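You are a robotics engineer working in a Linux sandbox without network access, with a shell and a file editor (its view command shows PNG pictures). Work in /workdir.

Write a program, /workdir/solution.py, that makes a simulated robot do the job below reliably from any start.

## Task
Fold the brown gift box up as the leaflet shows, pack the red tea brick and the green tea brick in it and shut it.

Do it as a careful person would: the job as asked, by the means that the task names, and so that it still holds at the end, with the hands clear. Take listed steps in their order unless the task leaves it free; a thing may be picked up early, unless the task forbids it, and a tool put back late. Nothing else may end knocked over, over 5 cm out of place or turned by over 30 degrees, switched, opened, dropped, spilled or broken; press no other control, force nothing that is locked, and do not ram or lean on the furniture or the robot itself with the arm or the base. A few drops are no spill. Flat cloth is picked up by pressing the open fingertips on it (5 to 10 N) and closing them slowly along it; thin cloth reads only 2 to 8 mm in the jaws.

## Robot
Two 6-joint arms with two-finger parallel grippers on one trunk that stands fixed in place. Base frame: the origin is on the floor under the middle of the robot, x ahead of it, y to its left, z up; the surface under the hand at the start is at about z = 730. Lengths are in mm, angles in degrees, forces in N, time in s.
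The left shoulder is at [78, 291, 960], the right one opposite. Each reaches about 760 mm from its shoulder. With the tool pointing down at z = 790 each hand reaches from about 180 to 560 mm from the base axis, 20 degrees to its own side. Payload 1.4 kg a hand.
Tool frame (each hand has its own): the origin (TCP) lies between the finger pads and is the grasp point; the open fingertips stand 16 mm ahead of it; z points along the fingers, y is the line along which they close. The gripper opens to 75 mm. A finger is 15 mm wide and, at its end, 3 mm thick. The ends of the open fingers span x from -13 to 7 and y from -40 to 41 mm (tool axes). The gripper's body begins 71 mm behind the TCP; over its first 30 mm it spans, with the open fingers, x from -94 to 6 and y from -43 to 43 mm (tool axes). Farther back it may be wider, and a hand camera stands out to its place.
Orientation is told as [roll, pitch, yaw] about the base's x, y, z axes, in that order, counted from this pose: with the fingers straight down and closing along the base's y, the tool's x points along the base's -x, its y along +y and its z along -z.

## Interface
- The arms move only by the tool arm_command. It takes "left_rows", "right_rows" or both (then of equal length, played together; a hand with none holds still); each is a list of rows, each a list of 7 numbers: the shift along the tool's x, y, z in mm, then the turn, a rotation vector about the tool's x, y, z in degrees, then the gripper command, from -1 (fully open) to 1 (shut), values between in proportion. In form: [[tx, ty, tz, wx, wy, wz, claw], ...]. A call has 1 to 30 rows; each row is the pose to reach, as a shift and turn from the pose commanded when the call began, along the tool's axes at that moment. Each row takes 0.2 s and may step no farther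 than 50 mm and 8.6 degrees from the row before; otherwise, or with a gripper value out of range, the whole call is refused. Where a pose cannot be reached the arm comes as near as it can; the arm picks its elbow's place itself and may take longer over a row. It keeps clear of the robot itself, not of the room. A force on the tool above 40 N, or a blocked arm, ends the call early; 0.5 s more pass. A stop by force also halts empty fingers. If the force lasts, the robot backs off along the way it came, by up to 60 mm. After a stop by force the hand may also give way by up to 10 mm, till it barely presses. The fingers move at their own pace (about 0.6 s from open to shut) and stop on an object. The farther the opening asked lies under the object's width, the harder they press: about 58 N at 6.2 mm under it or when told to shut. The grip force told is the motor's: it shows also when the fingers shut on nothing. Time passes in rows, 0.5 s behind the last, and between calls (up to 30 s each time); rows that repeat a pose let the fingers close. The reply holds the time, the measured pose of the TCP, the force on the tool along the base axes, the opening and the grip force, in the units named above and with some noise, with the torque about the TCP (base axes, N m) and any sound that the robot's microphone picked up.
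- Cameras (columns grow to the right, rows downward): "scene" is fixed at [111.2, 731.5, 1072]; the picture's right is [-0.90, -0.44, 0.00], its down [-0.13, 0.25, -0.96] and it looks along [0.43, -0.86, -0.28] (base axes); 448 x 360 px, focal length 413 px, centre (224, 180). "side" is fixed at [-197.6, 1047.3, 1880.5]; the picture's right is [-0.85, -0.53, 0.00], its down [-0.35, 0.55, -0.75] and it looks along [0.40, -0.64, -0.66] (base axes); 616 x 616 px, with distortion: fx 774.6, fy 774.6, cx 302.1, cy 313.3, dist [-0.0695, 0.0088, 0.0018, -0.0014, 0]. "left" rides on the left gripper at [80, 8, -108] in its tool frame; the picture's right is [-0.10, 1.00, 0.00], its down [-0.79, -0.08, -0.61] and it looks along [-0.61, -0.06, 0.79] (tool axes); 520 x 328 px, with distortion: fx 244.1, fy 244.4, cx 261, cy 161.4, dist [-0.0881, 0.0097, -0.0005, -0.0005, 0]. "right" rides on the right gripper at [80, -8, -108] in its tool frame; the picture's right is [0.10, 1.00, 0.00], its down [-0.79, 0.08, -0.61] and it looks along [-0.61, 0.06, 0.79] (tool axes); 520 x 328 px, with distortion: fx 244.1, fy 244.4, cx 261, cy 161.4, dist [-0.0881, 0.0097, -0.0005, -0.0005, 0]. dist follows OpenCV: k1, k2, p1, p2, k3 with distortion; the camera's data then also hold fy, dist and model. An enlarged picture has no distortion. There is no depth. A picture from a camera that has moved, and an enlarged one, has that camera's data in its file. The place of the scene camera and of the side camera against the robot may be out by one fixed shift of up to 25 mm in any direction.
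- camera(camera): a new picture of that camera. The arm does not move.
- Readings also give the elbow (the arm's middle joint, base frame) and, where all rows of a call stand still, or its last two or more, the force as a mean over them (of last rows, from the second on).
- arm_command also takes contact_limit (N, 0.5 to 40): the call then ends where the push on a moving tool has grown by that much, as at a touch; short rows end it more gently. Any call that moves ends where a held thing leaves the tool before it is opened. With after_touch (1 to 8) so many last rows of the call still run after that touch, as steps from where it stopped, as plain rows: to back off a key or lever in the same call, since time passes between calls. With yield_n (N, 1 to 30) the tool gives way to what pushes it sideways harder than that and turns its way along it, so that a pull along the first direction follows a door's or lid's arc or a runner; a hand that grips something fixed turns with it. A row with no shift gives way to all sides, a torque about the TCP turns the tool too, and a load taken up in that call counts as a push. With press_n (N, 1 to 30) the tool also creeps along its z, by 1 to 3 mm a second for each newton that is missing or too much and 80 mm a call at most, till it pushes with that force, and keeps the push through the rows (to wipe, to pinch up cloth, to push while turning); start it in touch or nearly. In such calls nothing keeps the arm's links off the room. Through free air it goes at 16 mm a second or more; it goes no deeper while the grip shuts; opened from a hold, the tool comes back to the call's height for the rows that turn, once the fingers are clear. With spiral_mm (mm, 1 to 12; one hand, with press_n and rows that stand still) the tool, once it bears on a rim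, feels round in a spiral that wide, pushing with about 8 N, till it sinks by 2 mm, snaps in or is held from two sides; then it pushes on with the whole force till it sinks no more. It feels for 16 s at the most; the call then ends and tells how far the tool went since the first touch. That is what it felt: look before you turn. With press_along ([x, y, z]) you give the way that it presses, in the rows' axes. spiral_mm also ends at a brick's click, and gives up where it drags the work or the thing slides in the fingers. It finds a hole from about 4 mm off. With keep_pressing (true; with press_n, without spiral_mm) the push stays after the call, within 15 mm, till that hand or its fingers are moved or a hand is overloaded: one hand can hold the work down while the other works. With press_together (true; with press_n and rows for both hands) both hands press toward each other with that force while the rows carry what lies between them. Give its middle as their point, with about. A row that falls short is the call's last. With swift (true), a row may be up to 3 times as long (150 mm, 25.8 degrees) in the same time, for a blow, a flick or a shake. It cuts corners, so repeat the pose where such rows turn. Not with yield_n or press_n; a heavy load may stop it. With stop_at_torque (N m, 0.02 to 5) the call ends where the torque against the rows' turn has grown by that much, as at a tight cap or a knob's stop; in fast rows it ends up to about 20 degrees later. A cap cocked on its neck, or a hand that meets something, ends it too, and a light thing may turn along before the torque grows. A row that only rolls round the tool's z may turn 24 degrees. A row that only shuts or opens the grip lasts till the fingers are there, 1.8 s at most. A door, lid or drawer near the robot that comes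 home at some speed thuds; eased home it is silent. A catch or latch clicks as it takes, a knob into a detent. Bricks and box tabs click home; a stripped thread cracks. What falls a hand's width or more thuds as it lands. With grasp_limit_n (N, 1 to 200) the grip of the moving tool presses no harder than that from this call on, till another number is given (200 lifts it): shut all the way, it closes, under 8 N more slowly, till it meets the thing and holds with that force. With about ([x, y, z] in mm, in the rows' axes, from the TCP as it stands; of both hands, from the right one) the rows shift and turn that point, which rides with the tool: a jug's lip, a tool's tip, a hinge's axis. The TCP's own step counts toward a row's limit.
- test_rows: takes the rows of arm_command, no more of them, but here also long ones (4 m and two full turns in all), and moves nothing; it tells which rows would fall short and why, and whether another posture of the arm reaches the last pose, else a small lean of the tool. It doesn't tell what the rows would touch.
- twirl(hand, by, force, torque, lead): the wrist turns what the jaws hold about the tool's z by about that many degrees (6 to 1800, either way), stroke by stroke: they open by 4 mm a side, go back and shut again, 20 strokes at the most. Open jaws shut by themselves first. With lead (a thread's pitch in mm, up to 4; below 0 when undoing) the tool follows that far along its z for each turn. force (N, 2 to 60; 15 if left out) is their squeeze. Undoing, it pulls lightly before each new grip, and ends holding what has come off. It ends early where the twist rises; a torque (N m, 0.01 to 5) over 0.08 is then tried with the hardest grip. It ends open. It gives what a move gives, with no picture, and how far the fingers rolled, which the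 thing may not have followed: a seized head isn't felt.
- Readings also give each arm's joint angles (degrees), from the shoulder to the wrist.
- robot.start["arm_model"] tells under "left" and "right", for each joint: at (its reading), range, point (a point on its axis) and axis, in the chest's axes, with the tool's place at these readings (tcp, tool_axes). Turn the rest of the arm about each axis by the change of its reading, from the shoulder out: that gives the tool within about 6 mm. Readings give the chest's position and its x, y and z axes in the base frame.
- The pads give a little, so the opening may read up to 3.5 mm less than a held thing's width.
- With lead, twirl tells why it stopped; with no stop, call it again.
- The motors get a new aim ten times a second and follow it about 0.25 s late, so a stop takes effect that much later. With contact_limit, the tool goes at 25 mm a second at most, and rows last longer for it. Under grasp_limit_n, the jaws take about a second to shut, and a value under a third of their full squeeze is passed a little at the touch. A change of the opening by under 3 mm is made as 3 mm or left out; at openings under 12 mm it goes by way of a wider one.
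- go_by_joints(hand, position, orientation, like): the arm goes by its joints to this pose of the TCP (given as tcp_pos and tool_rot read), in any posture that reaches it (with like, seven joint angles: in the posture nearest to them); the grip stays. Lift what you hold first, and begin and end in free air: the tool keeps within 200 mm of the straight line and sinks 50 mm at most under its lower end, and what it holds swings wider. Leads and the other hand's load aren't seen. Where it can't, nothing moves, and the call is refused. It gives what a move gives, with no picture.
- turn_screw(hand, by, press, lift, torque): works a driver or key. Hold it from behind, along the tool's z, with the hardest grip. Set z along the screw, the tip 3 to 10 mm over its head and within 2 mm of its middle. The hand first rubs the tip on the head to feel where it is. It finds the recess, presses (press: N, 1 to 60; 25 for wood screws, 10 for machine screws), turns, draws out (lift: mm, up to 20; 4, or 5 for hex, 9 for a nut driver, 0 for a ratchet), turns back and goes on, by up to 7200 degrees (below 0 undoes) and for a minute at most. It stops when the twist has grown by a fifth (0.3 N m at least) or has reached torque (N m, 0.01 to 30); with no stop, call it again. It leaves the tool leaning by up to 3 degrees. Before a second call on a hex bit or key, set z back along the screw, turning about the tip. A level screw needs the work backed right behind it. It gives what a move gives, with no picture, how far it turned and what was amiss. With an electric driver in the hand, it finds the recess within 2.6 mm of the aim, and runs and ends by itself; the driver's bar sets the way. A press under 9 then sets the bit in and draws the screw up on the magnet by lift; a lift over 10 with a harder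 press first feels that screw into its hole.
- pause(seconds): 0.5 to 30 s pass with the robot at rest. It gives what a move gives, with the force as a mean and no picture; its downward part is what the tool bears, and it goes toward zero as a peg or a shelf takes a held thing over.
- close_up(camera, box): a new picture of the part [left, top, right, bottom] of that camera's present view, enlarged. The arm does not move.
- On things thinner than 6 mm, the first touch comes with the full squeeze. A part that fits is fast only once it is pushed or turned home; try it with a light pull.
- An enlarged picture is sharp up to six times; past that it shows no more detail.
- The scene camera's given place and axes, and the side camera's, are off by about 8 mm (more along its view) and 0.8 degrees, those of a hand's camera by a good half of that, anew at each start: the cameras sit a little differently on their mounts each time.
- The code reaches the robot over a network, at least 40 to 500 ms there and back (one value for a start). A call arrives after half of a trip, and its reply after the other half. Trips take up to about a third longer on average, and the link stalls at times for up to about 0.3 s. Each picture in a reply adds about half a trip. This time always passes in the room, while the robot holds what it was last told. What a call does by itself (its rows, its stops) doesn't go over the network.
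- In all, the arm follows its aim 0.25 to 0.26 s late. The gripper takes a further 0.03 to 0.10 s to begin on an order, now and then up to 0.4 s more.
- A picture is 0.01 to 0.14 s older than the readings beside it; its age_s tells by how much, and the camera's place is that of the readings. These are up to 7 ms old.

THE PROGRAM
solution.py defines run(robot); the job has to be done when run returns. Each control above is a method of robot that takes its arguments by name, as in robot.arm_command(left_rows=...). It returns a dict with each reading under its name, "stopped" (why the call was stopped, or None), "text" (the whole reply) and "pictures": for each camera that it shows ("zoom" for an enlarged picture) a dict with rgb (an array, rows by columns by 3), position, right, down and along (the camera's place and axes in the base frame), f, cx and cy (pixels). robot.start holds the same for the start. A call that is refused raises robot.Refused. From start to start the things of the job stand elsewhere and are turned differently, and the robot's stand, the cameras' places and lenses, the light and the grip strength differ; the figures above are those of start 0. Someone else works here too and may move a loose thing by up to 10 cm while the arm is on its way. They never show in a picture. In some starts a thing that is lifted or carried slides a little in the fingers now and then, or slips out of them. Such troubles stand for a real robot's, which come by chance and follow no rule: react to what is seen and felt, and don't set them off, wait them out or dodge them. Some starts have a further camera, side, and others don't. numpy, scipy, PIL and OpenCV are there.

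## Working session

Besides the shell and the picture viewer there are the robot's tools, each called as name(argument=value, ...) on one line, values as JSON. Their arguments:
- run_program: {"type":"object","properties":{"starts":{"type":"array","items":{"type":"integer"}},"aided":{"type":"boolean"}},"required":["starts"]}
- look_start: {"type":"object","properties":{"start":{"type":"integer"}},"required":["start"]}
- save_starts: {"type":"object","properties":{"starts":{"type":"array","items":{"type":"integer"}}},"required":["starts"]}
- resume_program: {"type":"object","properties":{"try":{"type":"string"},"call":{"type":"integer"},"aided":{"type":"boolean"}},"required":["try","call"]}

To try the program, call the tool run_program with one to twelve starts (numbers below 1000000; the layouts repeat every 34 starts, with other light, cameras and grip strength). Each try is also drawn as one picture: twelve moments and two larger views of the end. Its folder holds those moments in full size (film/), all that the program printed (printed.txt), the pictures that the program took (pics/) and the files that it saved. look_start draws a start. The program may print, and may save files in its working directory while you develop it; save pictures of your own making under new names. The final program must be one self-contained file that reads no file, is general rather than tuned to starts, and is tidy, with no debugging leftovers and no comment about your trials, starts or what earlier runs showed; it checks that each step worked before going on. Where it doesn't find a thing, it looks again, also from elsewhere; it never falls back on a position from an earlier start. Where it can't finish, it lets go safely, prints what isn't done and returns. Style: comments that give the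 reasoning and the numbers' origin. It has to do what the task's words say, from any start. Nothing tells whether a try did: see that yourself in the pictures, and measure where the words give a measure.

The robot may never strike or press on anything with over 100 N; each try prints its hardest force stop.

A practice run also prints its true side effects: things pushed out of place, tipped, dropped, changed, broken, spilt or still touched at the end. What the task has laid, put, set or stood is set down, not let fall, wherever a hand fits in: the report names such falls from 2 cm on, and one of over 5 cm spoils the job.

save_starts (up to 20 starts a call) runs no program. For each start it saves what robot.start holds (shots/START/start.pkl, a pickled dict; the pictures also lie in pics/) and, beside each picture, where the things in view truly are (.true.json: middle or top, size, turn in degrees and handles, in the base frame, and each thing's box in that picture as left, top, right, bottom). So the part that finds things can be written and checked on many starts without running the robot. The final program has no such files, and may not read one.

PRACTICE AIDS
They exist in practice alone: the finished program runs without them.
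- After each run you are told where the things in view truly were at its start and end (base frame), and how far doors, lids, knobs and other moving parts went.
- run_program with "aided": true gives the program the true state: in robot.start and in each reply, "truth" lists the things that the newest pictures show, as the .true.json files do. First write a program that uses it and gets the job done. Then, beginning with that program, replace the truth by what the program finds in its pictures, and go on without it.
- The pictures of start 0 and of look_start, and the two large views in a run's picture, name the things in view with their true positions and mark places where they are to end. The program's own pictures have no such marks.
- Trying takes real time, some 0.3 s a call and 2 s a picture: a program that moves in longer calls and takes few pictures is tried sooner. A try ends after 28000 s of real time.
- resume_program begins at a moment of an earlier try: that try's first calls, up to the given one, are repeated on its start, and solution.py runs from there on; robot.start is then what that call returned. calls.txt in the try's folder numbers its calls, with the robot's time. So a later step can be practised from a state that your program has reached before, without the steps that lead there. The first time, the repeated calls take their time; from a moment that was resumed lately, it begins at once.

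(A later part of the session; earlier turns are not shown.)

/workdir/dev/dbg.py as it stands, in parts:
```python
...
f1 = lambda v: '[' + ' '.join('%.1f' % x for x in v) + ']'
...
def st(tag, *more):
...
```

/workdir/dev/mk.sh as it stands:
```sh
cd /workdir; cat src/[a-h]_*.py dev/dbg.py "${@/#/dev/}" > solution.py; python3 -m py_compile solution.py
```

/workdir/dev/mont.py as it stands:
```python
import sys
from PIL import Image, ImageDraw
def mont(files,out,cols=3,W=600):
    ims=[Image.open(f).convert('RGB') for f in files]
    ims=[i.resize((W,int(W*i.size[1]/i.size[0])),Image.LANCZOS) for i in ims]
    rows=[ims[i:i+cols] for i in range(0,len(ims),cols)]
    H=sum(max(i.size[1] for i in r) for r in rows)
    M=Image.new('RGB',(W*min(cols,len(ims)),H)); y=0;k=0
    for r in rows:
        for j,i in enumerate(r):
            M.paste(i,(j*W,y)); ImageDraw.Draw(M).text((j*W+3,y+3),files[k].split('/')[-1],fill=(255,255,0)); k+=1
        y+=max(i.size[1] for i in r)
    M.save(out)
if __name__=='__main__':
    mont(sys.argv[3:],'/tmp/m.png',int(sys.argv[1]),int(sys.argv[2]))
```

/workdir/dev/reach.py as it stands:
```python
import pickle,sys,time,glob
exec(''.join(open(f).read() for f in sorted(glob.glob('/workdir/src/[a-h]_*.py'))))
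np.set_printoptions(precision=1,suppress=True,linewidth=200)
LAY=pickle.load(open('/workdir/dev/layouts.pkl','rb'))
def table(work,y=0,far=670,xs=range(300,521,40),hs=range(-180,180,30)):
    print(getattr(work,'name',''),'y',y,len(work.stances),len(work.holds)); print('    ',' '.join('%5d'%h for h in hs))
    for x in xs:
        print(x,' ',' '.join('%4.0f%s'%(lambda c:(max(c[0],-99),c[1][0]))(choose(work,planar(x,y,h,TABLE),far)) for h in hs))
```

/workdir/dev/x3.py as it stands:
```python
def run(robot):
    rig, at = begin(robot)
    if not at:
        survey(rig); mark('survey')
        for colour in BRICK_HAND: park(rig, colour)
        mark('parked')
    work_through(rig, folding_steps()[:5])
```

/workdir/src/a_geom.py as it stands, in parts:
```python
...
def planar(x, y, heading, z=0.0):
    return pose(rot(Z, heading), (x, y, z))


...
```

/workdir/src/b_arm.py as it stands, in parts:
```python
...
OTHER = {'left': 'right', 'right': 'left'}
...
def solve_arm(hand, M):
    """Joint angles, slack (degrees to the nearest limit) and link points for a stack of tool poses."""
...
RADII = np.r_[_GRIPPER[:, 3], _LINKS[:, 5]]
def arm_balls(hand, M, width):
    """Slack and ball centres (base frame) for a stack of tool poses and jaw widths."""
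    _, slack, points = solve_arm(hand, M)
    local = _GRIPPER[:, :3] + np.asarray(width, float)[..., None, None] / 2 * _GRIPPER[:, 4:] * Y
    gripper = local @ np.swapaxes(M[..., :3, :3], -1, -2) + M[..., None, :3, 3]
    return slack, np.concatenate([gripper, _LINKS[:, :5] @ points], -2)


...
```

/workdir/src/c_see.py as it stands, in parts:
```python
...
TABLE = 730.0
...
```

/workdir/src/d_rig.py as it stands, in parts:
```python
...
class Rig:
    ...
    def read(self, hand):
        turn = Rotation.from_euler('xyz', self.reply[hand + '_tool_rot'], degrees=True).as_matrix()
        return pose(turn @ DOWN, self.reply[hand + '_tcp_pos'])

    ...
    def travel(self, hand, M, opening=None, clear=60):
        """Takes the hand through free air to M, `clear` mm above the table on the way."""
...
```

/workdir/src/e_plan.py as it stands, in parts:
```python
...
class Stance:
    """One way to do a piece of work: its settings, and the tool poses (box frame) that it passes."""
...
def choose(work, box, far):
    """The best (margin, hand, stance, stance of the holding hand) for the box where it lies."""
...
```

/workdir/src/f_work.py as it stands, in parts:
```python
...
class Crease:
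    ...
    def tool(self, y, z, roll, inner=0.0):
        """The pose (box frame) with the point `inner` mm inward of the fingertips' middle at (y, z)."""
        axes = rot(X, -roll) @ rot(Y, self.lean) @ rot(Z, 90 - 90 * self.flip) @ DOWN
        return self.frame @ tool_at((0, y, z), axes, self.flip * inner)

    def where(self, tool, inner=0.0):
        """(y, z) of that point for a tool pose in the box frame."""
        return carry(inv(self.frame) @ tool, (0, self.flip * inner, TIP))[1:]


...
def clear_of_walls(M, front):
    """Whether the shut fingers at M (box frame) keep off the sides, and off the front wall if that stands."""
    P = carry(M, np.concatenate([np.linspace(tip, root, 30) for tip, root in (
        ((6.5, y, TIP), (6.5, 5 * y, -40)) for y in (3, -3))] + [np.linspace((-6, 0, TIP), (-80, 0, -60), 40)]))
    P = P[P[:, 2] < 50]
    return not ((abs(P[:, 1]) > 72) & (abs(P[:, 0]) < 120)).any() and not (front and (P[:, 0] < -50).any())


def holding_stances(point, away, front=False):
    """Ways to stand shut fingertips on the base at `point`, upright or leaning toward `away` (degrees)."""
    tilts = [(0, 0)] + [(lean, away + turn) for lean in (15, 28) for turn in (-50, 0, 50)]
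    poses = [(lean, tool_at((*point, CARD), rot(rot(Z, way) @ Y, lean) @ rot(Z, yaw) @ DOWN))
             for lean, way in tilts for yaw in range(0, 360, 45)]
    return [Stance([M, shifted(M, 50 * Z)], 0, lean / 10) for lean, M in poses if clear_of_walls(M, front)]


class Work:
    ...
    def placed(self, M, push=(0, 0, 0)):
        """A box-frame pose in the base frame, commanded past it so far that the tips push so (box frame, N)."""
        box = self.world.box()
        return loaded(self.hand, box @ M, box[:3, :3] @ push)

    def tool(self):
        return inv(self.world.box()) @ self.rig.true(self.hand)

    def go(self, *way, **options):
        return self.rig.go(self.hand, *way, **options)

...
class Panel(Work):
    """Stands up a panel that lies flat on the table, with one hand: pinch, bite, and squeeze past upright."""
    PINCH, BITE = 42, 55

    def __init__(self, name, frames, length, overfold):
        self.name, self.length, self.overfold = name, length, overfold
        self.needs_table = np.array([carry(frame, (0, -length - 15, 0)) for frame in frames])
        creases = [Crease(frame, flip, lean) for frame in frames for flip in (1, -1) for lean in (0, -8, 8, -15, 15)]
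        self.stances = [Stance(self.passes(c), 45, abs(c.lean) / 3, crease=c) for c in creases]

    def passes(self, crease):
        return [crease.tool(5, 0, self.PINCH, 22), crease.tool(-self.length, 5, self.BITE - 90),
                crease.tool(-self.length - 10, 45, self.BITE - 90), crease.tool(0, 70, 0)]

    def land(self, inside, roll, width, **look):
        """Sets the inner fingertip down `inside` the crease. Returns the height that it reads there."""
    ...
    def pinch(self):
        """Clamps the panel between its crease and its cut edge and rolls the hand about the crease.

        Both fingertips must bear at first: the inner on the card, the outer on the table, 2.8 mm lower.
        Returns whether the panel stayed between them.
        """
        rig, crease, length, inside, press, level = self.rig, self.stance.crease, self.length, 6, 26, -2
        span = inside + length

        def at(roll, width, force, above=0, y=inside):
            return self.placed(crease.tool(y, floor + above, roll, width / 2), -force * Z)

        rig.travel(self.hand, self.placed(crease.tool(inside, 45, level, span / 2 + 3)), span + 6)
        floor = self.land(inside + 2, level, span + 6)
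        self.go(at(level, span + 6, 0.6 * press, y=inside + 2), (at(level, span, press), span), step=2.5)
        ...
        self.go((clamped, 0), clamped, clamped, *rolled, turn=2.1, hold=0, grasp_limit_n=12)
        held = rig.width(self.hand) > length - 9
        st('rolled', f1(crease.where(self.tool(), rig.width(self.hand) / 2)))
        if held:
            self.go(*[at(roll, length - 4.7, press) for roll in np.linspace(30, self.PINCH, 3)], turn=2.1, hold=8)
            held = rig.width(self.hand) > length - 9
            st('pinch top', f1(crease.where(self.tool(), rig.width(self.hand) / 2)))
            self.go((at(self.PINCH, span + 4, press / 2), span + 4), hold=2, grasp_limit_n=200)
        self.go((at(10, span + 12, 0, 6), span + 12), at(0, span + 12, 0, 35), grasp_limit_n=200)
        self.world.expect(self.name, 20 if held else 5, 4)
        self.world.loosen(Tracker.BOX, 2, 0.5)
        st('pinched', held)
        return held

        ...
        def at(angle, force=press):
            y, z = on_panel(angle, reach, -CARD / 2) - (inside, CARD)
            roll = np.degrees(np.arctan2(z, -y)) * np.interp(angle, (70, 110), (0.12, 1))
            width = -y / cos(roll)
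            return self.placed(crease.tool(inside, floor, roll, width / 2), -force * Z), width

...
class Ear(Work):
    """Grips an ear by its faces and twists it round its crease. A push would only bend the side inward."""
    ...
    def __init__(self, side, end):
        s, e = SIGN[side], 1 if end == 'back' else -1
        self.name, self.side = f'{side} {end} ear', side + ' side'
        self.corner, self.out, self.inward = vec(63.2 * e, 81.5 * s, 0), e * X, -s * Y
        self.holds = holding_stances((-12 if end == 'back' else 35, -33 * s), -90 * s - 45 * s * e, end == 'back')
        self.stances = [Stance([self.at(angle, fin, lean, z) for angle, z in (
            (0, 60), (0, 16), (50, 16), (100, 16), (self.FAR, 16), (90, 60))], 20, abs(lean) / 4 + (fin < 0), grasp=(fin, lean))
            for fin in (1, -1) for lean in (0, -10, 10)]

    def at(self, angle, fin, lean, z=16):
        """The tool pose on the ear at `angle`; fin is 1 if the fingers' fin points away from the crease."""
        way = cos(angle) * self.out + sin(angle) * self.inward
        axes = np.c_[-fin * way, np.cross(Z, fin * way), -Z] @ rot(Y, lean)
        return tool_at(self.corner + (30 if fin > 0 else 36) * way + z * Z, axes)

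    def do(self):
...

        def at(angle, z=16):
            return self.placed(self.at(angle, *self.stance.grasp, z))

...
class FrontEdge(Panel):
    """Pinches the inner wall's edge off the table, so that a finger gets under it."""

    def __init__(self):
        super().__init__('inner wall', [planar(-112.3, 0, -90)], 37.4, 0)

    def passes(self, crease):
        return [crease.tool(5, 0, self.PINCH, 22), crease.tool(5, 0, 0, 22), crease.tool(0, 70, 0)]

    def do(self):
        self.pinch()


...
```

resume_program(try="023_start5", call=98, aided=true)

```text
start 5: the program ran to its end; ended at 432 s after 113 calls; force stops 0; side effects: none; picture: runs/024_start5/film.png
truly, at the start (base frame, mm): brown gift box middle [352.0, -46.0, 731.0], turned -94.0 degrees; red tea brick middle [380.0, 186.0, 741.0], turned -176.0 degrees; brown gift box inside top [354.0, -46.0, 733.0], turned -94.0 degrees; green tea brick middle [411.0, -259.0, 741.0], turned -85.0 degrees; brown gift box right front ear middle [258.0, -141.0, 731.0], turned to -0.0 degrees (shut 90.0, open 0.0); brown gift box right side middle [345.0, -147.0, 731.0], turned to 0.0 degrees (shut 90.0, open 0.0); brown gift box front wall middle [266.0, -40.0, 731.0], turned to -0.0 degrees (shut 90.0, open 0.0); brown gift box wall top middle [243.0, -39.0, 731.0], turned to -0.0 degrees (shut 90.0, open 0.0); brown gift box right back ear middle [430.0, -153.0, 731.0], turned to 0.0 degrees (shut 90.0, open 0.0); brown gift box inner wall middle [221.0, -37.0, 731.0], turned to 0.0 degrees (shut 90.0, open 0.0); brown gift box back wall middle [438.0, -52.0, 731.0], turned to -0.0 degrees (shut 90.0, open 0.0); brown gift box right lid wing middle [515.0, -149.0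, 731.0], turned to 0.0 degrees (shut 90.0, open 0.0); brown gift box left front ear middle [272.0, 61.0, 731.0], turned to -0.0 degrees (shut 90.0, open 0.0); brown gift box left side middle [359.0, 55.0, 731.0], turned to 0.0 degrees (shut 90.0, open 0.0); brown gift box lid middle [519.0, -58.0, 731.0], turned to 0.0 degrees (shut 90.0, open 0.0); brown gift box left back ear middle [444.0, 48.0, 731.0], turned to 0.0 degrees (shut 90.0, open 0.0)
truly, at the end (base frame, mm): brown gift box middle [381.0, -52.0, 731.0], turned 8.0 degrees; red tea brick middle [398.0, 428.0, 741.0], turned -70.0 degrees; brown gift box inside top [381.0, -51.0, 733.0], turned 8.0 degrees; green tea brick middle [395.0, -432.0, 741.0], turned -111.0 degrees; brown gift box inner wall middle [394.0, -145.0, 768.0], turned to 1.4 degrees (shut 90.0, open 0.0); brown gift box back wall middle [369.0, 33.0, 732.0], turned to 0.1 degrees (shut 90.0, open 0.0); brown gift box wall top middle [395.0, -154.0, 747.0], turned to 92.3 degrees (shut 90.0, open 0.0); brown gift box front wall middle [393.0, -137.0, 738.0], turned to 18.8 degrees (shut 90.0, open 0.0); brown gift box left back ear middle [285.0, 21.0, 750.0], turned to -0.6 degrees (shut 90.0, open 0.0); brown gift box left front ear middle [329.0, -124.0, 755.0], turned to 88.2 degrees (shut 90.0, open 0.0); brown gift box right front ear middle [454.0, -113.0, 756.0], turned to 74.3 degrees (shut 90.0, open 0.0); brown gift box left side middle [297.0, -64.0, 751.0], turned to 78.8 degrees (shut 90.0, open 0.0); brown gift box right back ear middle [455.0, 44.0, 750.0], turned to -0.9 degrees (shut 90.0, open 0.0); brown gift box right side middle [467.0, -40.0, 751.0], turned to 76.4 degrees (shut 90.0, open 0.0); brown gift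 box lid middle [358.0, 113.0, 732.0], turned to -0.2 degrees (shut 90.0, open 0.0); brown gift box left lid wing middle [268.0, 103.0, 732.0], turned to 0.1 degrees (shut 90.0, open 0.0)
truly, parts that move: brown gift box right front ear turns from 90 (shut) to 0 (open) degrees: -0 at the start, -3 to 127.4 on the way, 74.3 at the end; brown gift box right side turns from 90 (shut) to 0 (open) degrees: 0 at the start, 0 to 135.7 on the way, 76.4 at the end; brown gift box front wall turns from 90 (shut) to 0 (open) degrees: -0 at the start, -0.5 to 50.5 on the way, 18.8 at the end; brown gift box wall top turns from 90 (shut) to 0 (open) degrees: -0 at the start, -0 to 157.7 on the way, 92.3 at the end; brown gift box right back ear turns from 90 (shut) to 0 (open) degrees: 0 at the start, -2.9 to 0.1 on the way, -0.9 at the end; brown gift box inner wall turns from 90 (shut) to 0 (open) degrees: 0 at the start, -1.1 to 14.7 on the way, 1.4 at the end; brown gift box back wall turns from 90 (shut) to 0 (open) degrees: -0 at the start, -0.7 to 0.4 on the way, 0.1 at the end; brown gift box right lid wing turns from 90 (shut) to 0 (open) degrees: 0 at the start, 0 to 0.2 on the way, 0.2 at the end
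```

```bash
cd /workdir; cut -c1-150 runs/024_start5/log.txt | grep -v '^  look.*met0\.[789]'
```

```text
resumed /workdir/runs/023_start5/marks.pkl left side
move right 21 [367 -40] 75
handle c103 t213 r:F[-1 -0 1] w2.0 g47 B[356 -53]-5 RFE=-1 RS=80 RBE=-1 LS=87
slid c104 t218 r:F[1 1 0] w2.0 g48 B[370 -54]74
moved c107 t221 r:F[0 1 -2] w30.3 g0 B[370 -54]74 LS=80
== mark moved call 107
WORK right front ear right 12
hold c112 t234 l:F[8 4 26] w0.0 g34 B[370 -54]74
ear start c116 t241 l:F[5 3 23] w0.0 g35 r:F[-1 1 2] w2.0 g51 B[370 -55]74 RFE=-0 RS=90
ear far c117 t247 l:F[8 -0 21] w0.0 g34 r:F[-6 -3 29] w3.7 g51 B[377 -56]63 RFE=126 RS=79 [-18.0 9.2 7.9]
ear done c123 t260 l:F[0 -0 -1] w0.0 g34 r:F[-0 -0 -1] w23.5 g0 B[368 -53]63 RFE=74 RS=74
== mark right front ear call 123
move left 21 [367 -40] 105
handle c128 t274 l:F[1 1 1] w2.0 g51 B[368 -53]63 LS=87
slid c129 t279 l:F[2 2 1] w2.0 g51 B[372 -53]99 LS=86
moved c132 t282 l:F[-1 0 -1] w30.3 g0 B[372 -53]99 LS=80
== mark moved call 132
WORK left front ear right 7
hold c137 t296 l:F[7 -0 27] w0.0 g36 B[372 -54]99
ear start c141 t302 l:F[6 -1 26] w0.0 g35 r:F[-1 0 4] w2.0 g51 B[372 -54]99 LS=90
ear far c142 t308 l:F[5 -1 25] w0.0 g36 r:F[5 -0 4] w2.0 g51 B[372 -56]100 LFE=150 LS=88 [4.5 -3.4 2.0]
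ear done c148 t320 l:F[-1 -1 0] w0.0 g35 r:F[-0 0 -1] w24.1 g0 B[371 -55]100 LFE=88 LS=80
== mark left front ear call 148
WORK inner wall right 15
land [-0.1 2.8 -0.0] [8.5 4.5] [-0 -2 14]
rolled c158 t346 r:F[-0 -0 25] w43.5 g8 B[371 -55]100 RFE=84 RS=76 WT=17 IW=14 [10.0 1.6]
  # 159 ['stopped in row 5 (right hand): the held thing left the tool; the commanded pose is now the measured one']
pinch top c159 t348 r:F[1 -0 1] w3.7 g0 B[374 -57]99 RFE=77 RS=82 WT=3 IW=-1 [-1.4 6.2]
pinched c161 t352 r:F[1 -1 -1] w55.8 g0 B[381 -51]98 RFE=74 RS=80 False
== mark inner wall call 161
WORK front wall right 15
hold c168 t365 l:F[2 -0 19] w0.0 g39 B[381 -51]98
table c172 t371 l:F[3 -0 19] w0.0 g39 r:F[-5 1 13] w35.4 g0 B[381 -52]98 [-94.7 3.2]
ploughed c173 t374 l:F[2 0 20] w0.0 g39 r:F[-15 -2 17] w36.0 g2 B[381 -52]98
raised c174 t376 l:F[3 1 20] w0.0 g39 r:F[-8 0 -0] w36.4 g4 B[381 -51]98 FW=3 WT=8 IW=3
raised c176 t378 l:F[2 0 19] w0.0 g40 r:F[-9 -2 7] w36.0 g3 B[381 -51]98 FW=-0 WT=44 IW=15
raised c178 t380 l:F[2 -1 21] w0.0 g39 r:F[-4 -2 0] w36.0 g2 B[381 -51]98 FW=25 WT=76 IW=11
raised c180 t382 l:F[1 -1 20] w0.0 g39 r:F[-3 -1 2] w36.0 g1 B[381 -51]98 RFE=76 RS=78 FW=49 WT=86 IW=10
front up c185 t391 l:F[-0 1 -0] w0.0 g39 r:F[0 -0 -0] w35.7 g0 B[381 -51]98 RFE=74 FW=25 WT=48 IW=2
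== mark front wall call 185
WORK tabs right 14
hold c192 t408 l:F[6 -0 21] w0.0 g38 B[381 -51]98
pushed c195 t414 l:F[5 -0 20] w0.0 g38 r:F[-3 -0 0] w41.5 g0 B[381 -51]98 FW=44 WT=76 IW=5
turn40 c196 t417 l:F[5 -0 21] w0.0 g38 r:F[-3 -0 3] w41.8 g0 B[381 -51]98 RS=75 FW=37 IW=4 [16.5 65.6] [-21.4 48.0]
turn75 c198 t418 l:F[5 -1 20] w0.0 g38 r:F[-5 1 6] w41.8 g1 B[381 -51]98 RFE=87 RS=80 FW=21 WT=114 IW=6 [19.6 49.4] [-18.8 33.0]
turn110 c200 t420 l:F[4 -1 20] w0.0 g38 r:F[-5 1 6] w39.1 g1 B[381 -51]98 RFE=100 FW=9 WT=148 LFE=101 [20.7 31.4] [-16.2 18.6]
turn145 c202 t422 l:F[4 -1 19] w0.0 g39 r:F[-5 2 5] w23.5 g2 B[381 -51]98 RFE=105 FW=10 WT=150 LFE=105 [12.3 20.3] [-11.1 17.9]
turn180 c204 t424 l:F[5 -1 20] w0.0 g38 r:F[-2 1 5] w10.5 g4 B[381 -51]98 RFE=102 FW=5 WT=154 LFE=102 LS=80 [6.1 16.2] [-4.4 16.3]
squeezed c206 t426 l:F[5 -1 19] w0.0 g38 r:F[-0 1 5] w0.0 g40 B[381 -53]98 RFE=108 WT=158 LFE=108
rolled c211 t432 l:F[1 0 -1] w0.0 g38 r:F[0 -1 -1] w29.9 g0 B[381 -52]98 RFE=74 RS=76 FW=19 WT=92 IW=1 LFE=88 LS=79
== mark tabs call 211
```

```bash
cd /workdir; cat > /tmp/r.py <<'E'
exec(open('/workdir/dev/reach.py').read())
w=Ear('right','front'); B=planar(367,-40,75,TABLE); m,hand,s,h=choose(w,B,626); print(m,hand,s.grasp,h.cost,h.poses[0])
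hb=arm_balls(OTHER[hand],B@h.poses[0],0)[1]
for a in range(0,153,19):
    sl,b=arm_balls(hand,B@w.at(a,*s.grasp),2); d=np.linalg.norm(b[:,None]-hb[None],axis=-1)-RADII[:,None]-RADII[None]; print(a,round(float(sl)),d.min().round(),np.unravel_index(d.argmin(),d.shape),solve_arm(hand,B@w.at(a,*s.grasp))[0])
for end in ('front','back'):
    w=Ear('left',end); w.holds=(); table(w,xs=(320,380,440,500))
E
python3 /tmp/r.py; ls runs/024_start5/pics | grep png | tr '\n' ' '; cd runs/024_start5/pics; python3 /workdir/dev/mont.py 3 520 $(ls *.png | grep -v ^000 | sed -n '4,5p;9,10p' ) ../film/*04* ../film/*05*; ls ../film
```

```text
11.5 right (-1, 10) 2.8 [[-0.7  0.6 -0.3 40.3]
 [ 0.7  0.6 -0.3 38.3]
 [-0.  -0.5 -0.9 16.9]
 [ 0.   0.   0.   1. ]]
0 36 77.0 (np.int64(7), np.int64(14)) [29.6 52.4 82.3 52.3 82.9 45. ]
19 32 87.0 (np.int64(7), np.int64(14)) [28.3 54.5 78.3 56.1 85.4 27.4]
38 30 103.0 (np.int64(7), np.int64(15)) [26.7 55.7 76.  58.1 88.2 10.2]
57 30 109.0 (np.int64(5), np.int64(13)) [25.  55.8 75.8 58.3 91.2 -6.9]
76 31 110.0 (np.int64(5), np.int64(13)) [ 23.5  54.8  77.7  56.6  94.1 -24.1]
95 35 95.0 (np.int64(19), np.int64(13)) [ 22.1  52.9  81.5  53.1  96.7 -41.6]
114 40 72.0 (np.int64(19), np.int64(22)) [ 21.   50.2  86.5  48.3  98.6 -59.6]
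133 40 50.0 (np.int64(19), np.int64(22)) [ 20.4  47.3  92.3  42.5  99.8 -78.2]
152 21 42.0 (np.int64(19), np.int64(22)) [ 20.3  44.3  98.1  36.4  99.9 -97.4]
left front ear y 0 6 0
      -180  -150  -120   -90   -60   -30     0    30    60    90   120   150
320     12r   12l   14l   14l    5r    0r  -12l  -14r  -12l    3l   15r   15r
380      5r   -8l    6l   14l   -3l    9r    8r    2l   10l    9l   15r   15r
440     -7r  -32l  -20l    4l    1l   -8r   12r   15l   15l    7l   15r   12r
500    -26r  -50r  -46l  -22l   -0l  -27r   -7r   14l   12l    4r   12r    2r
left back ear y 0 6 0
      -180  -150  -120   -90   -60   -30     0    30    60    90   120   150
320    -12r    0l    5l   14r   14r   12r   12l   15l   15l    3r  -12r  -14l
380      8l    9l   -3r   14r    6r   -8r    5l   15l   15l    9r   10r    2r
440     12l   -8l    1r    4r  -20r  -32r   -7l   12l   15l    7r   15r   15r
500     -7l  -27l   -0r  -22r  -46r  -50l  -26l    2l   12l    4l   12r   14r
124_left.png 128_right.png 135_right.png 138_left.png 143_right.png 148_right.png 157_left.png 164_left.png 167_left.png 172_right.png 176_right.png 187_right.png 200_left.png 207_right.png 212_right.png 214_right.png 216_right.png 218_right.png 222_right.png 227_left.png 233_right.png 236_right.png 238_right.png 240_right.png 242_right.png 244_right.png 246_right.png 249_right.png 00_0s.png
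01_33s.png
02_52s.png
03_77s.png
04_97s.png
05_130s.png
06_157s.png
07_198s.png
08_234s.png
09_296s.png
10_348s.png
11_432s.png
```

View /tmp/m.png

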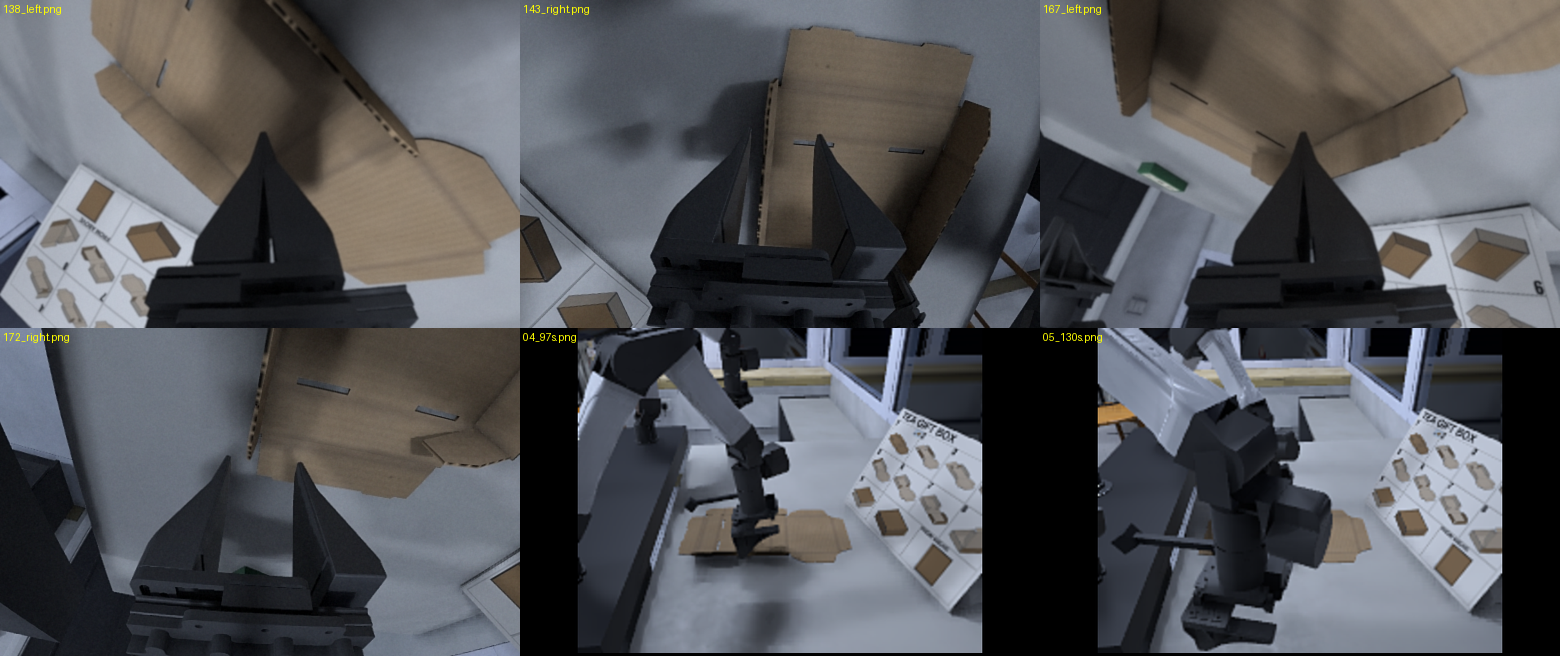

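```bash
cd /workdir
python3 - <<'E'
s=open('src/f_work.py').read()
s=s.replace("""        self.holds = holding_stances((-12 if end == 'back' else 35, -33 * s), -90 * s - 45 * s * e, end == 'back')
        self.stances = [Stance([self.at(angle, fin, lean, z) for angle, z in (
            (0, 60), (0, 16), (50, 16), (100, 16), (self.FAR, 16), (90, 60))], 20, abs(lean) / 4 + (fin < 0), grasp=(fin, lean))
            for fin in (1, -1) for lean in (0, -10, 10)]
""","""        self.holds = holding_stances((190, -40 * s), -25 * s) + holding_stances((0, -33 * s), -90 * s, end == 'back')
        passes = (0, 60), (0, 17), (50, 17), (100, 17), (self.FAR, 17), (90, 60)
        self.stances = [Stance([self.at(angle, fin, lean, z) for angle, z in passes], 20, abs(lean) / 4 + (fin < 0),
                               grasp=(fin, lean)) for fin, lean in ((1, 0), (1, -10), (1, 10), (-1, -5), (-1, -14))]
""")
s=s.replace("def at(self, angle, fin, lean, z=16):","def at(self, angle, fin, lean, z):").replace("def at(angle, z=16):","def at(angle, z=17):").replace("(30 if fin > 0 else 36)","(30 if fin > 0 else 39)")
s=s.replace("""    return not ((abs(P[:, 1]) > 72) & (abs(P[:, 0]) < 120)).any() and not (front and (P[:, 0] < -50).any())""","""    return not ((abs(P[:, 1]) > 72) & (abs(P[:, 0]) < 125)).any() and not (front and (P[:, 0] < -50).any())""")
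a=s.index("        rig, crease, length, inside, press, level = self.rig"); b=s.index("        self.go((at(10, span + 12, 0, 6)")
s=s[:a]+'''        rig, crease, length, inside, press, level = self.rig, self.stance.crease, self.length, self.inside, 27, -2
        span = inside + length

        def at(roll, width, force, above=0, y=inside):
            return self.placed(crease.tool(y, floor + above, roll, width / 2), -force * Z)

        rig.travel(self.hand, self.placed(crease.tool(inside, 45, level, span / 2 + 3)), span + 6)
        floor = self.land(inside + 2, level, span + 6)
        self.go(at(level, span + 6, 0.6 * press, y=inside + 2), (at(level, span, press), span), step=2.5)
        clamped = at(level, span, press)
        self.go((clamped, 0), clamped, clamped, at(12, span - 1, press), turn=2.4, hold=0, grasp_limit_n=12)
        width = rig.width(self.hand)
        held = width > length - 9
        st('rolled', f1(crease.where(self.tool(), rig.width(self.hand) / 2)))
        if held:
            # A lighter clamp from here on, or the inner fingertip would slide.
            self.go(*[at(roll, width, press) for roll in np.linspace(18, self.roll, 4)], turn=2.1, hold=8, grasp_limit_n=9)
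            held = rig.width(self.hand) > length - 9
            st('pinch top', f1(crease.where(self.tool(), rig.width(self.hand) / 2)))
            self.go((at(self.roll, span + 6, press / 2), span + 6), hold=2, grasp_limit_n=200)
'''+s[b:]
s=s.replace("    PINCH, BITE = 42, 55\n","    BITE = 55\n    inside, roll = 8, 32  # of the pinch\n").replace("self.PINCH","self.roll")
s=s.replace('''so that a finger gets under it."""
''','''so that a finger gets under it."""
    inside, roll = 3, 38  # the inner fingertip stands on the narrow wall top
''')
open('src/f_work.py','w').write(s)
E
python3 - <<'E'
exec(open('/workdir/dev/reach.py').read())
w=Ear('left','front'); print([round(float((w.at(0,-1,l,17)[:3,:3]@-X)[2]),2) for l in (-14,10)])
E
bash dev/mk.sh x3.py
```

```text
[0.24, -0.17]
```

resume_program(try="024_start5", call=148, aided=true)

```text
start 5: the program ran to its end; ended at 430 s after 61 calls; force stops 0; side effects: none; picture: runs/025_start5/film.png
truly, at the start (base frame, mm): brown gift box middle [352.0, -46.0, 731.0], turned -94.0 degrees; red tea brick middle [380.0, 186.0, 741.0], turned -176.0 degrees; brown gift box inside top [354.0, -46.0, 733.0], turned -94.0 degrees; green tea brick middle [411.0, -259.0, 741.0], turned -85.0 degrees; brown gift box right front ear middle [258.0, -141.0, 731.0], turned to -0.0 degrees (shut 90.0, open 0.0); brown gift box right side middle [345.0, -147.0, 731.0], turned to 0.0 degrees (shut 90.0, open 0.0); brown gift box front wall middle [266.0, -40.0, 731.0], turned to -0.0 degrees (shut 90.0, open 0.0); brown gift box wall top middle [243.0, -39.0, 731.0], turned to -0.0 degrees (shut 90.0, open 0.0); brown gift box right back ear middle [430.0, -153.0, 731.0], turned to 0.0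 degrees (shut 90.0, open 0.0); brown gift box inner wall middle [221.0, -37.0, 731.0], turned to 0.0 degrees (shut 90.0, open 0.0); brown gift box back wall middle [438.0, -52.0, 731.0], turned to -0.0 degrees (shut 90.0, open 0.0); brown gift box right lid wing middle [515.0, -149.0, 731.0], turned to 0.0 degrees (shut 90.0, open 0.0); brown gift box left front ear middle [272.0, 61.0, 731.0], turned to -0.0 degrees (shut 90.0, open 0.0); brown gift box left side middle [359.0, 55.0, 731.0], turned to 0.0 degrees (shut 90.0, open 0.0); brown gift box lid middle [519.0, -58.0, 731.0], turned to 0.0 degrees (shut 90.0, open 0.0); brown gift box left back ear middle [444.0, 48.0, 731.0], turned to 0.0 degrees (shut 90.0, open 0.0)
truly, at the end (base frame, mm): brown gift box middle [380.0, -54.0, 732.0], turned 9.0 degrees; brown gift box inside top [380.0, -53.0, 733.0], turned 9.0 degrees; green tea brick middle [395.0, -432.0, 741.0], turned -111.0 degrees; brown gift box inner wall middle [390.0, -117.0, 780.0], turned to 0.2 degrees (shut 90.0, open 0.0); brown gift box wall top middle [393.0, -136.0, 768.0], turned to 85.3 degrees (shut 90.0, open 0.0); brown gift box front wall middle [392.0, -129.0, 749.0], turned to 61.4 degrees (shut 90.0, open 0.0); brown gift box left front ear middle [322.0, -123.0, 759.0], turned to 98.8 degrees (shut 90.0, open 0.0); brown gift box right front ear middle [457.0, -103.0, 759.0], turned to 97.5 degrees (shut 90.0, open 0.0); brown gift box back wall middle [367.0, 31.0, 732.0], turned to -0.1 degrees (shut 90.0, open 0.0); brown gift box left side middle [291.0, -68.0, 749.0], turned to 64.6 degrees (shut 90.0, open 0.0); brown gift box left back ear middle [279.0, 17.0, 749.0], turned to -0.6 degrees (shut 90.0, open 0.0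); brown gift box right side middle [469.0, -41.0, 749.0], turned to 64.2 degrees (shut 90.0, open 0.0); brown gift box right back ear middle [457.0, 44.0, 749.0], turned to -0.9 degrees (shut 90.0, open 0.0); brown gift box lid middle [355.0, 111.0, 732.0], turned to 0.0 degrees (shut 90.0, open 0.0); brown gift box left lid wing middle [265.0, 100.0, 732.0], turned to 0.1 degrees (shut 90.0, open 0.0); brown gift box right lid wing middle [445.0, 127.0, 732.0], turned to 0.2 degrees (shut 90.0, open 0.0)
truly, parts that move: brown gift box right front ear turns from 90 (shut) to 0 (open) degrees: -0 at the start, -1 to 170.3 on the way, 97.5 at the end; brown gift box right side turns from 90 (shut) to 0 (open) degrees: 0 at the start, 0 to 92.2 on the way, 64.2 at the end; brown gift box front wall turns from 90 (shut) to 0 (open) degrees: -0 at the start, -0.3 to 108.2 on the way, 61.4 at the end; brown gift box wall top turns from 90 (shut) to 0 (open) degrees: -0 at the start, -0.7 to 158.2 on the way, 85.3 at the end; brown gift box right back ear turns from 90 (shut) to 0 (open) degrees: 0 at the start, -1.1 to 0 on the way, -0.9 at the end; brown gift box inner wall turns from 90 (shut) to 0 (open) degrees: 0 at the start, -17.2 to 20.3 on the way, 0.2 at the end; brown gift box back wall turns from 90 (shut) to 0 (open) degrees: -0 at the start, -0.1 to 0.3 on the way, -0.1 at the end; brown gift box right lid wing turns from 90 (shut) to 0 (open) degrees: 0 at the start, 0 to 0.2 on the way, 0.2 at the end
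```

```bash
cd /workdir; cut -c1-150 runs/025_start5/log.txt | grep -v '^  look.*met0\.[789]'; cd runs/025_start5/pics; python3 /workdir/dev/mont.py 3 520 $(ls *.png | grep -v ^000 | tail -9 )
```

```text
resumed /workdir/runs/024_start5/marks.pkl left front ear
WORK inner wall right 15
land [0.6 2.2 -0.0] [4.8 4.8] [-0 -2 12]
rolled c158 t344 r:F[-1 0 24] w40.1 g12 B[371 -55]100 RFE=74 RS=74 WT=6 RBE=-1 IW=10 LFE=88 LS=80 [5.9 3.2]
pinch top c159 t349 r:F[1 5 13] w0.0 g0 B[378 -55]99 RFE=78 RS=84 WT=-1 IW=5 [-2.7 3.4]
pinched c161 t352 r:F[0 -2 -2] w52.7 g0 B[380 -54]98 RFE=74 RS=80 False
== mark inner wall call 161
WORK front wall right 15
hold c167 t364 l:F[1 -1 17] w0.0 g40 B[380 -54]98
  look right c169 met0.67 box[373.6 -43.7 100.3] err[-2.1 8.4 1.7 -2.7 0.8 2.5]
table c171 t370 l:F[2 -0 18] w0.0 g39 r:F[-5 -0 12] w35.4 g0 B[380 -54]98 [-95.4 4.2]
ploughed c172 t372 l:F[1 -1 17] w0.0 g39 r:F[-8 -1 7] w35.7 g0 B[380 -54]98
raised c173 t374 l:F[1 -0 17] w0.0 g39 r:F[-6 -1 -0] w36.0 g2 B[380 -54]98 FW=7 WT=6 IW=12
raised c175 t377 l:F[2 -0 18] w0.0 g39 r:F[-4 -1 1] w36.0 g1 B[380 -54]98 FW=24 WT=14 IW=20
raised c177 t379 l:F[1 -1 17] w0.0 g39 r:F[-3 -2 1] w35.7 g1 B[380 -54]98 RFE=80 RS=76 FW=62 WT=7 IW=12
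raised c179 t381 l:F[1 -0 18] w0.0 g40 r:F[-3 -1 2] w35.7 g1 B[380 -54]98 RFE=90 RS=75 FW=90 WT=5 IW=10 LFE=90
front up c184 t390 l:F[0 1 0] w0.0 g40 r:F[-1 -0 0] w35.7 g0 B[380 -54]98 RFE=74 FW=49 WT=1 IW=8 LFE=88
== mark front wall call 184
WORK tabs right 14
hold c190 t405 l:F[6 -1 22] w0.0 g39 B[380 -54]98
  look right c192 met0.67 box[373.9 -43.9 100.1] err[-2.7 8.5 2.5 -2.8 1.0 1.7]
pushed c193 t411 l:F[4 -2 21] w0.0 g39 r:F[-2 -1 0] w41.5 g0 B[380 -54]98 RFE=85 RS=73 FW=78 WT=2
turn40 c194 t414 l:F[5 -1 20] w0.0 g40 r:F[-4 -1 4] w41.5 g0 B[380 -55]98 RFE=114 FW=96 WT=11 IW=15 LFE=125 LS=76 [13.6 65.2] [-24.3 48.2]
turn75 c196 t416 l:F[4 -1 22] w0.0 g39 r:F[-2 0 7] w41.5 g1 B[380 -55]98 RFE=146 RS=70 FW=104 WT=31 IW=19 LFE=146 LS=70 [26.5 56.0] [-11.0 38.2]
turn110 c198 t418 l:F[5 -1 21] w0.0 g39 r:F[-1 -0 8] w38.8 g1 B[380 -55]98 RFE=161 RS=66 FW=108 WT=66 IW=15 LFE=161 LS=66 [33.1 42.0] [-2.6 26.7]
  # 200 ['stopped in row 6 (right hand): the held thing left the tool; the commanded pose is now the measured one']
turn145 c200 t420 l:F[3 -1 8] w0.0 g39 r:F[1 -0 3] w24.8 g1 B[380 -55]98 RFE=170 RS=63 WT=102 IW=14 LFE=170 LS=63 [30.8 30.8] [6.5 25.9]
  # 202 ['stopped in row 2 (right hand): the held thing left the tool; the commanded pose is now the measured one']
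turn180 c202 t422 l:F[1 -0 5] w0.0 g39 r:F[-1 0 3] w20.7 g8 B[380 -55]98 RFE=169 FW=106 WT=112 LFE=170 [27.2 29.9] [6.8 26.2]
squeezed c204 t424 l:F[2 -1 4] w0.0 g39 r:F[-5 -0 7] w10.5 g45 B[380 -54]98 RFE=164 FW=88 WT=158 IW=-17 LFE=164
rolled c209 t430 l:F[-0 0 -1] w0.0 g39 r:F[-1 -1 -0] w29.6 g0 B[380 -54]99 RFE=98 RS=64 FW=61 WT=85 IW=0 LFE=99 LS=65
== mark tabs call 209
```

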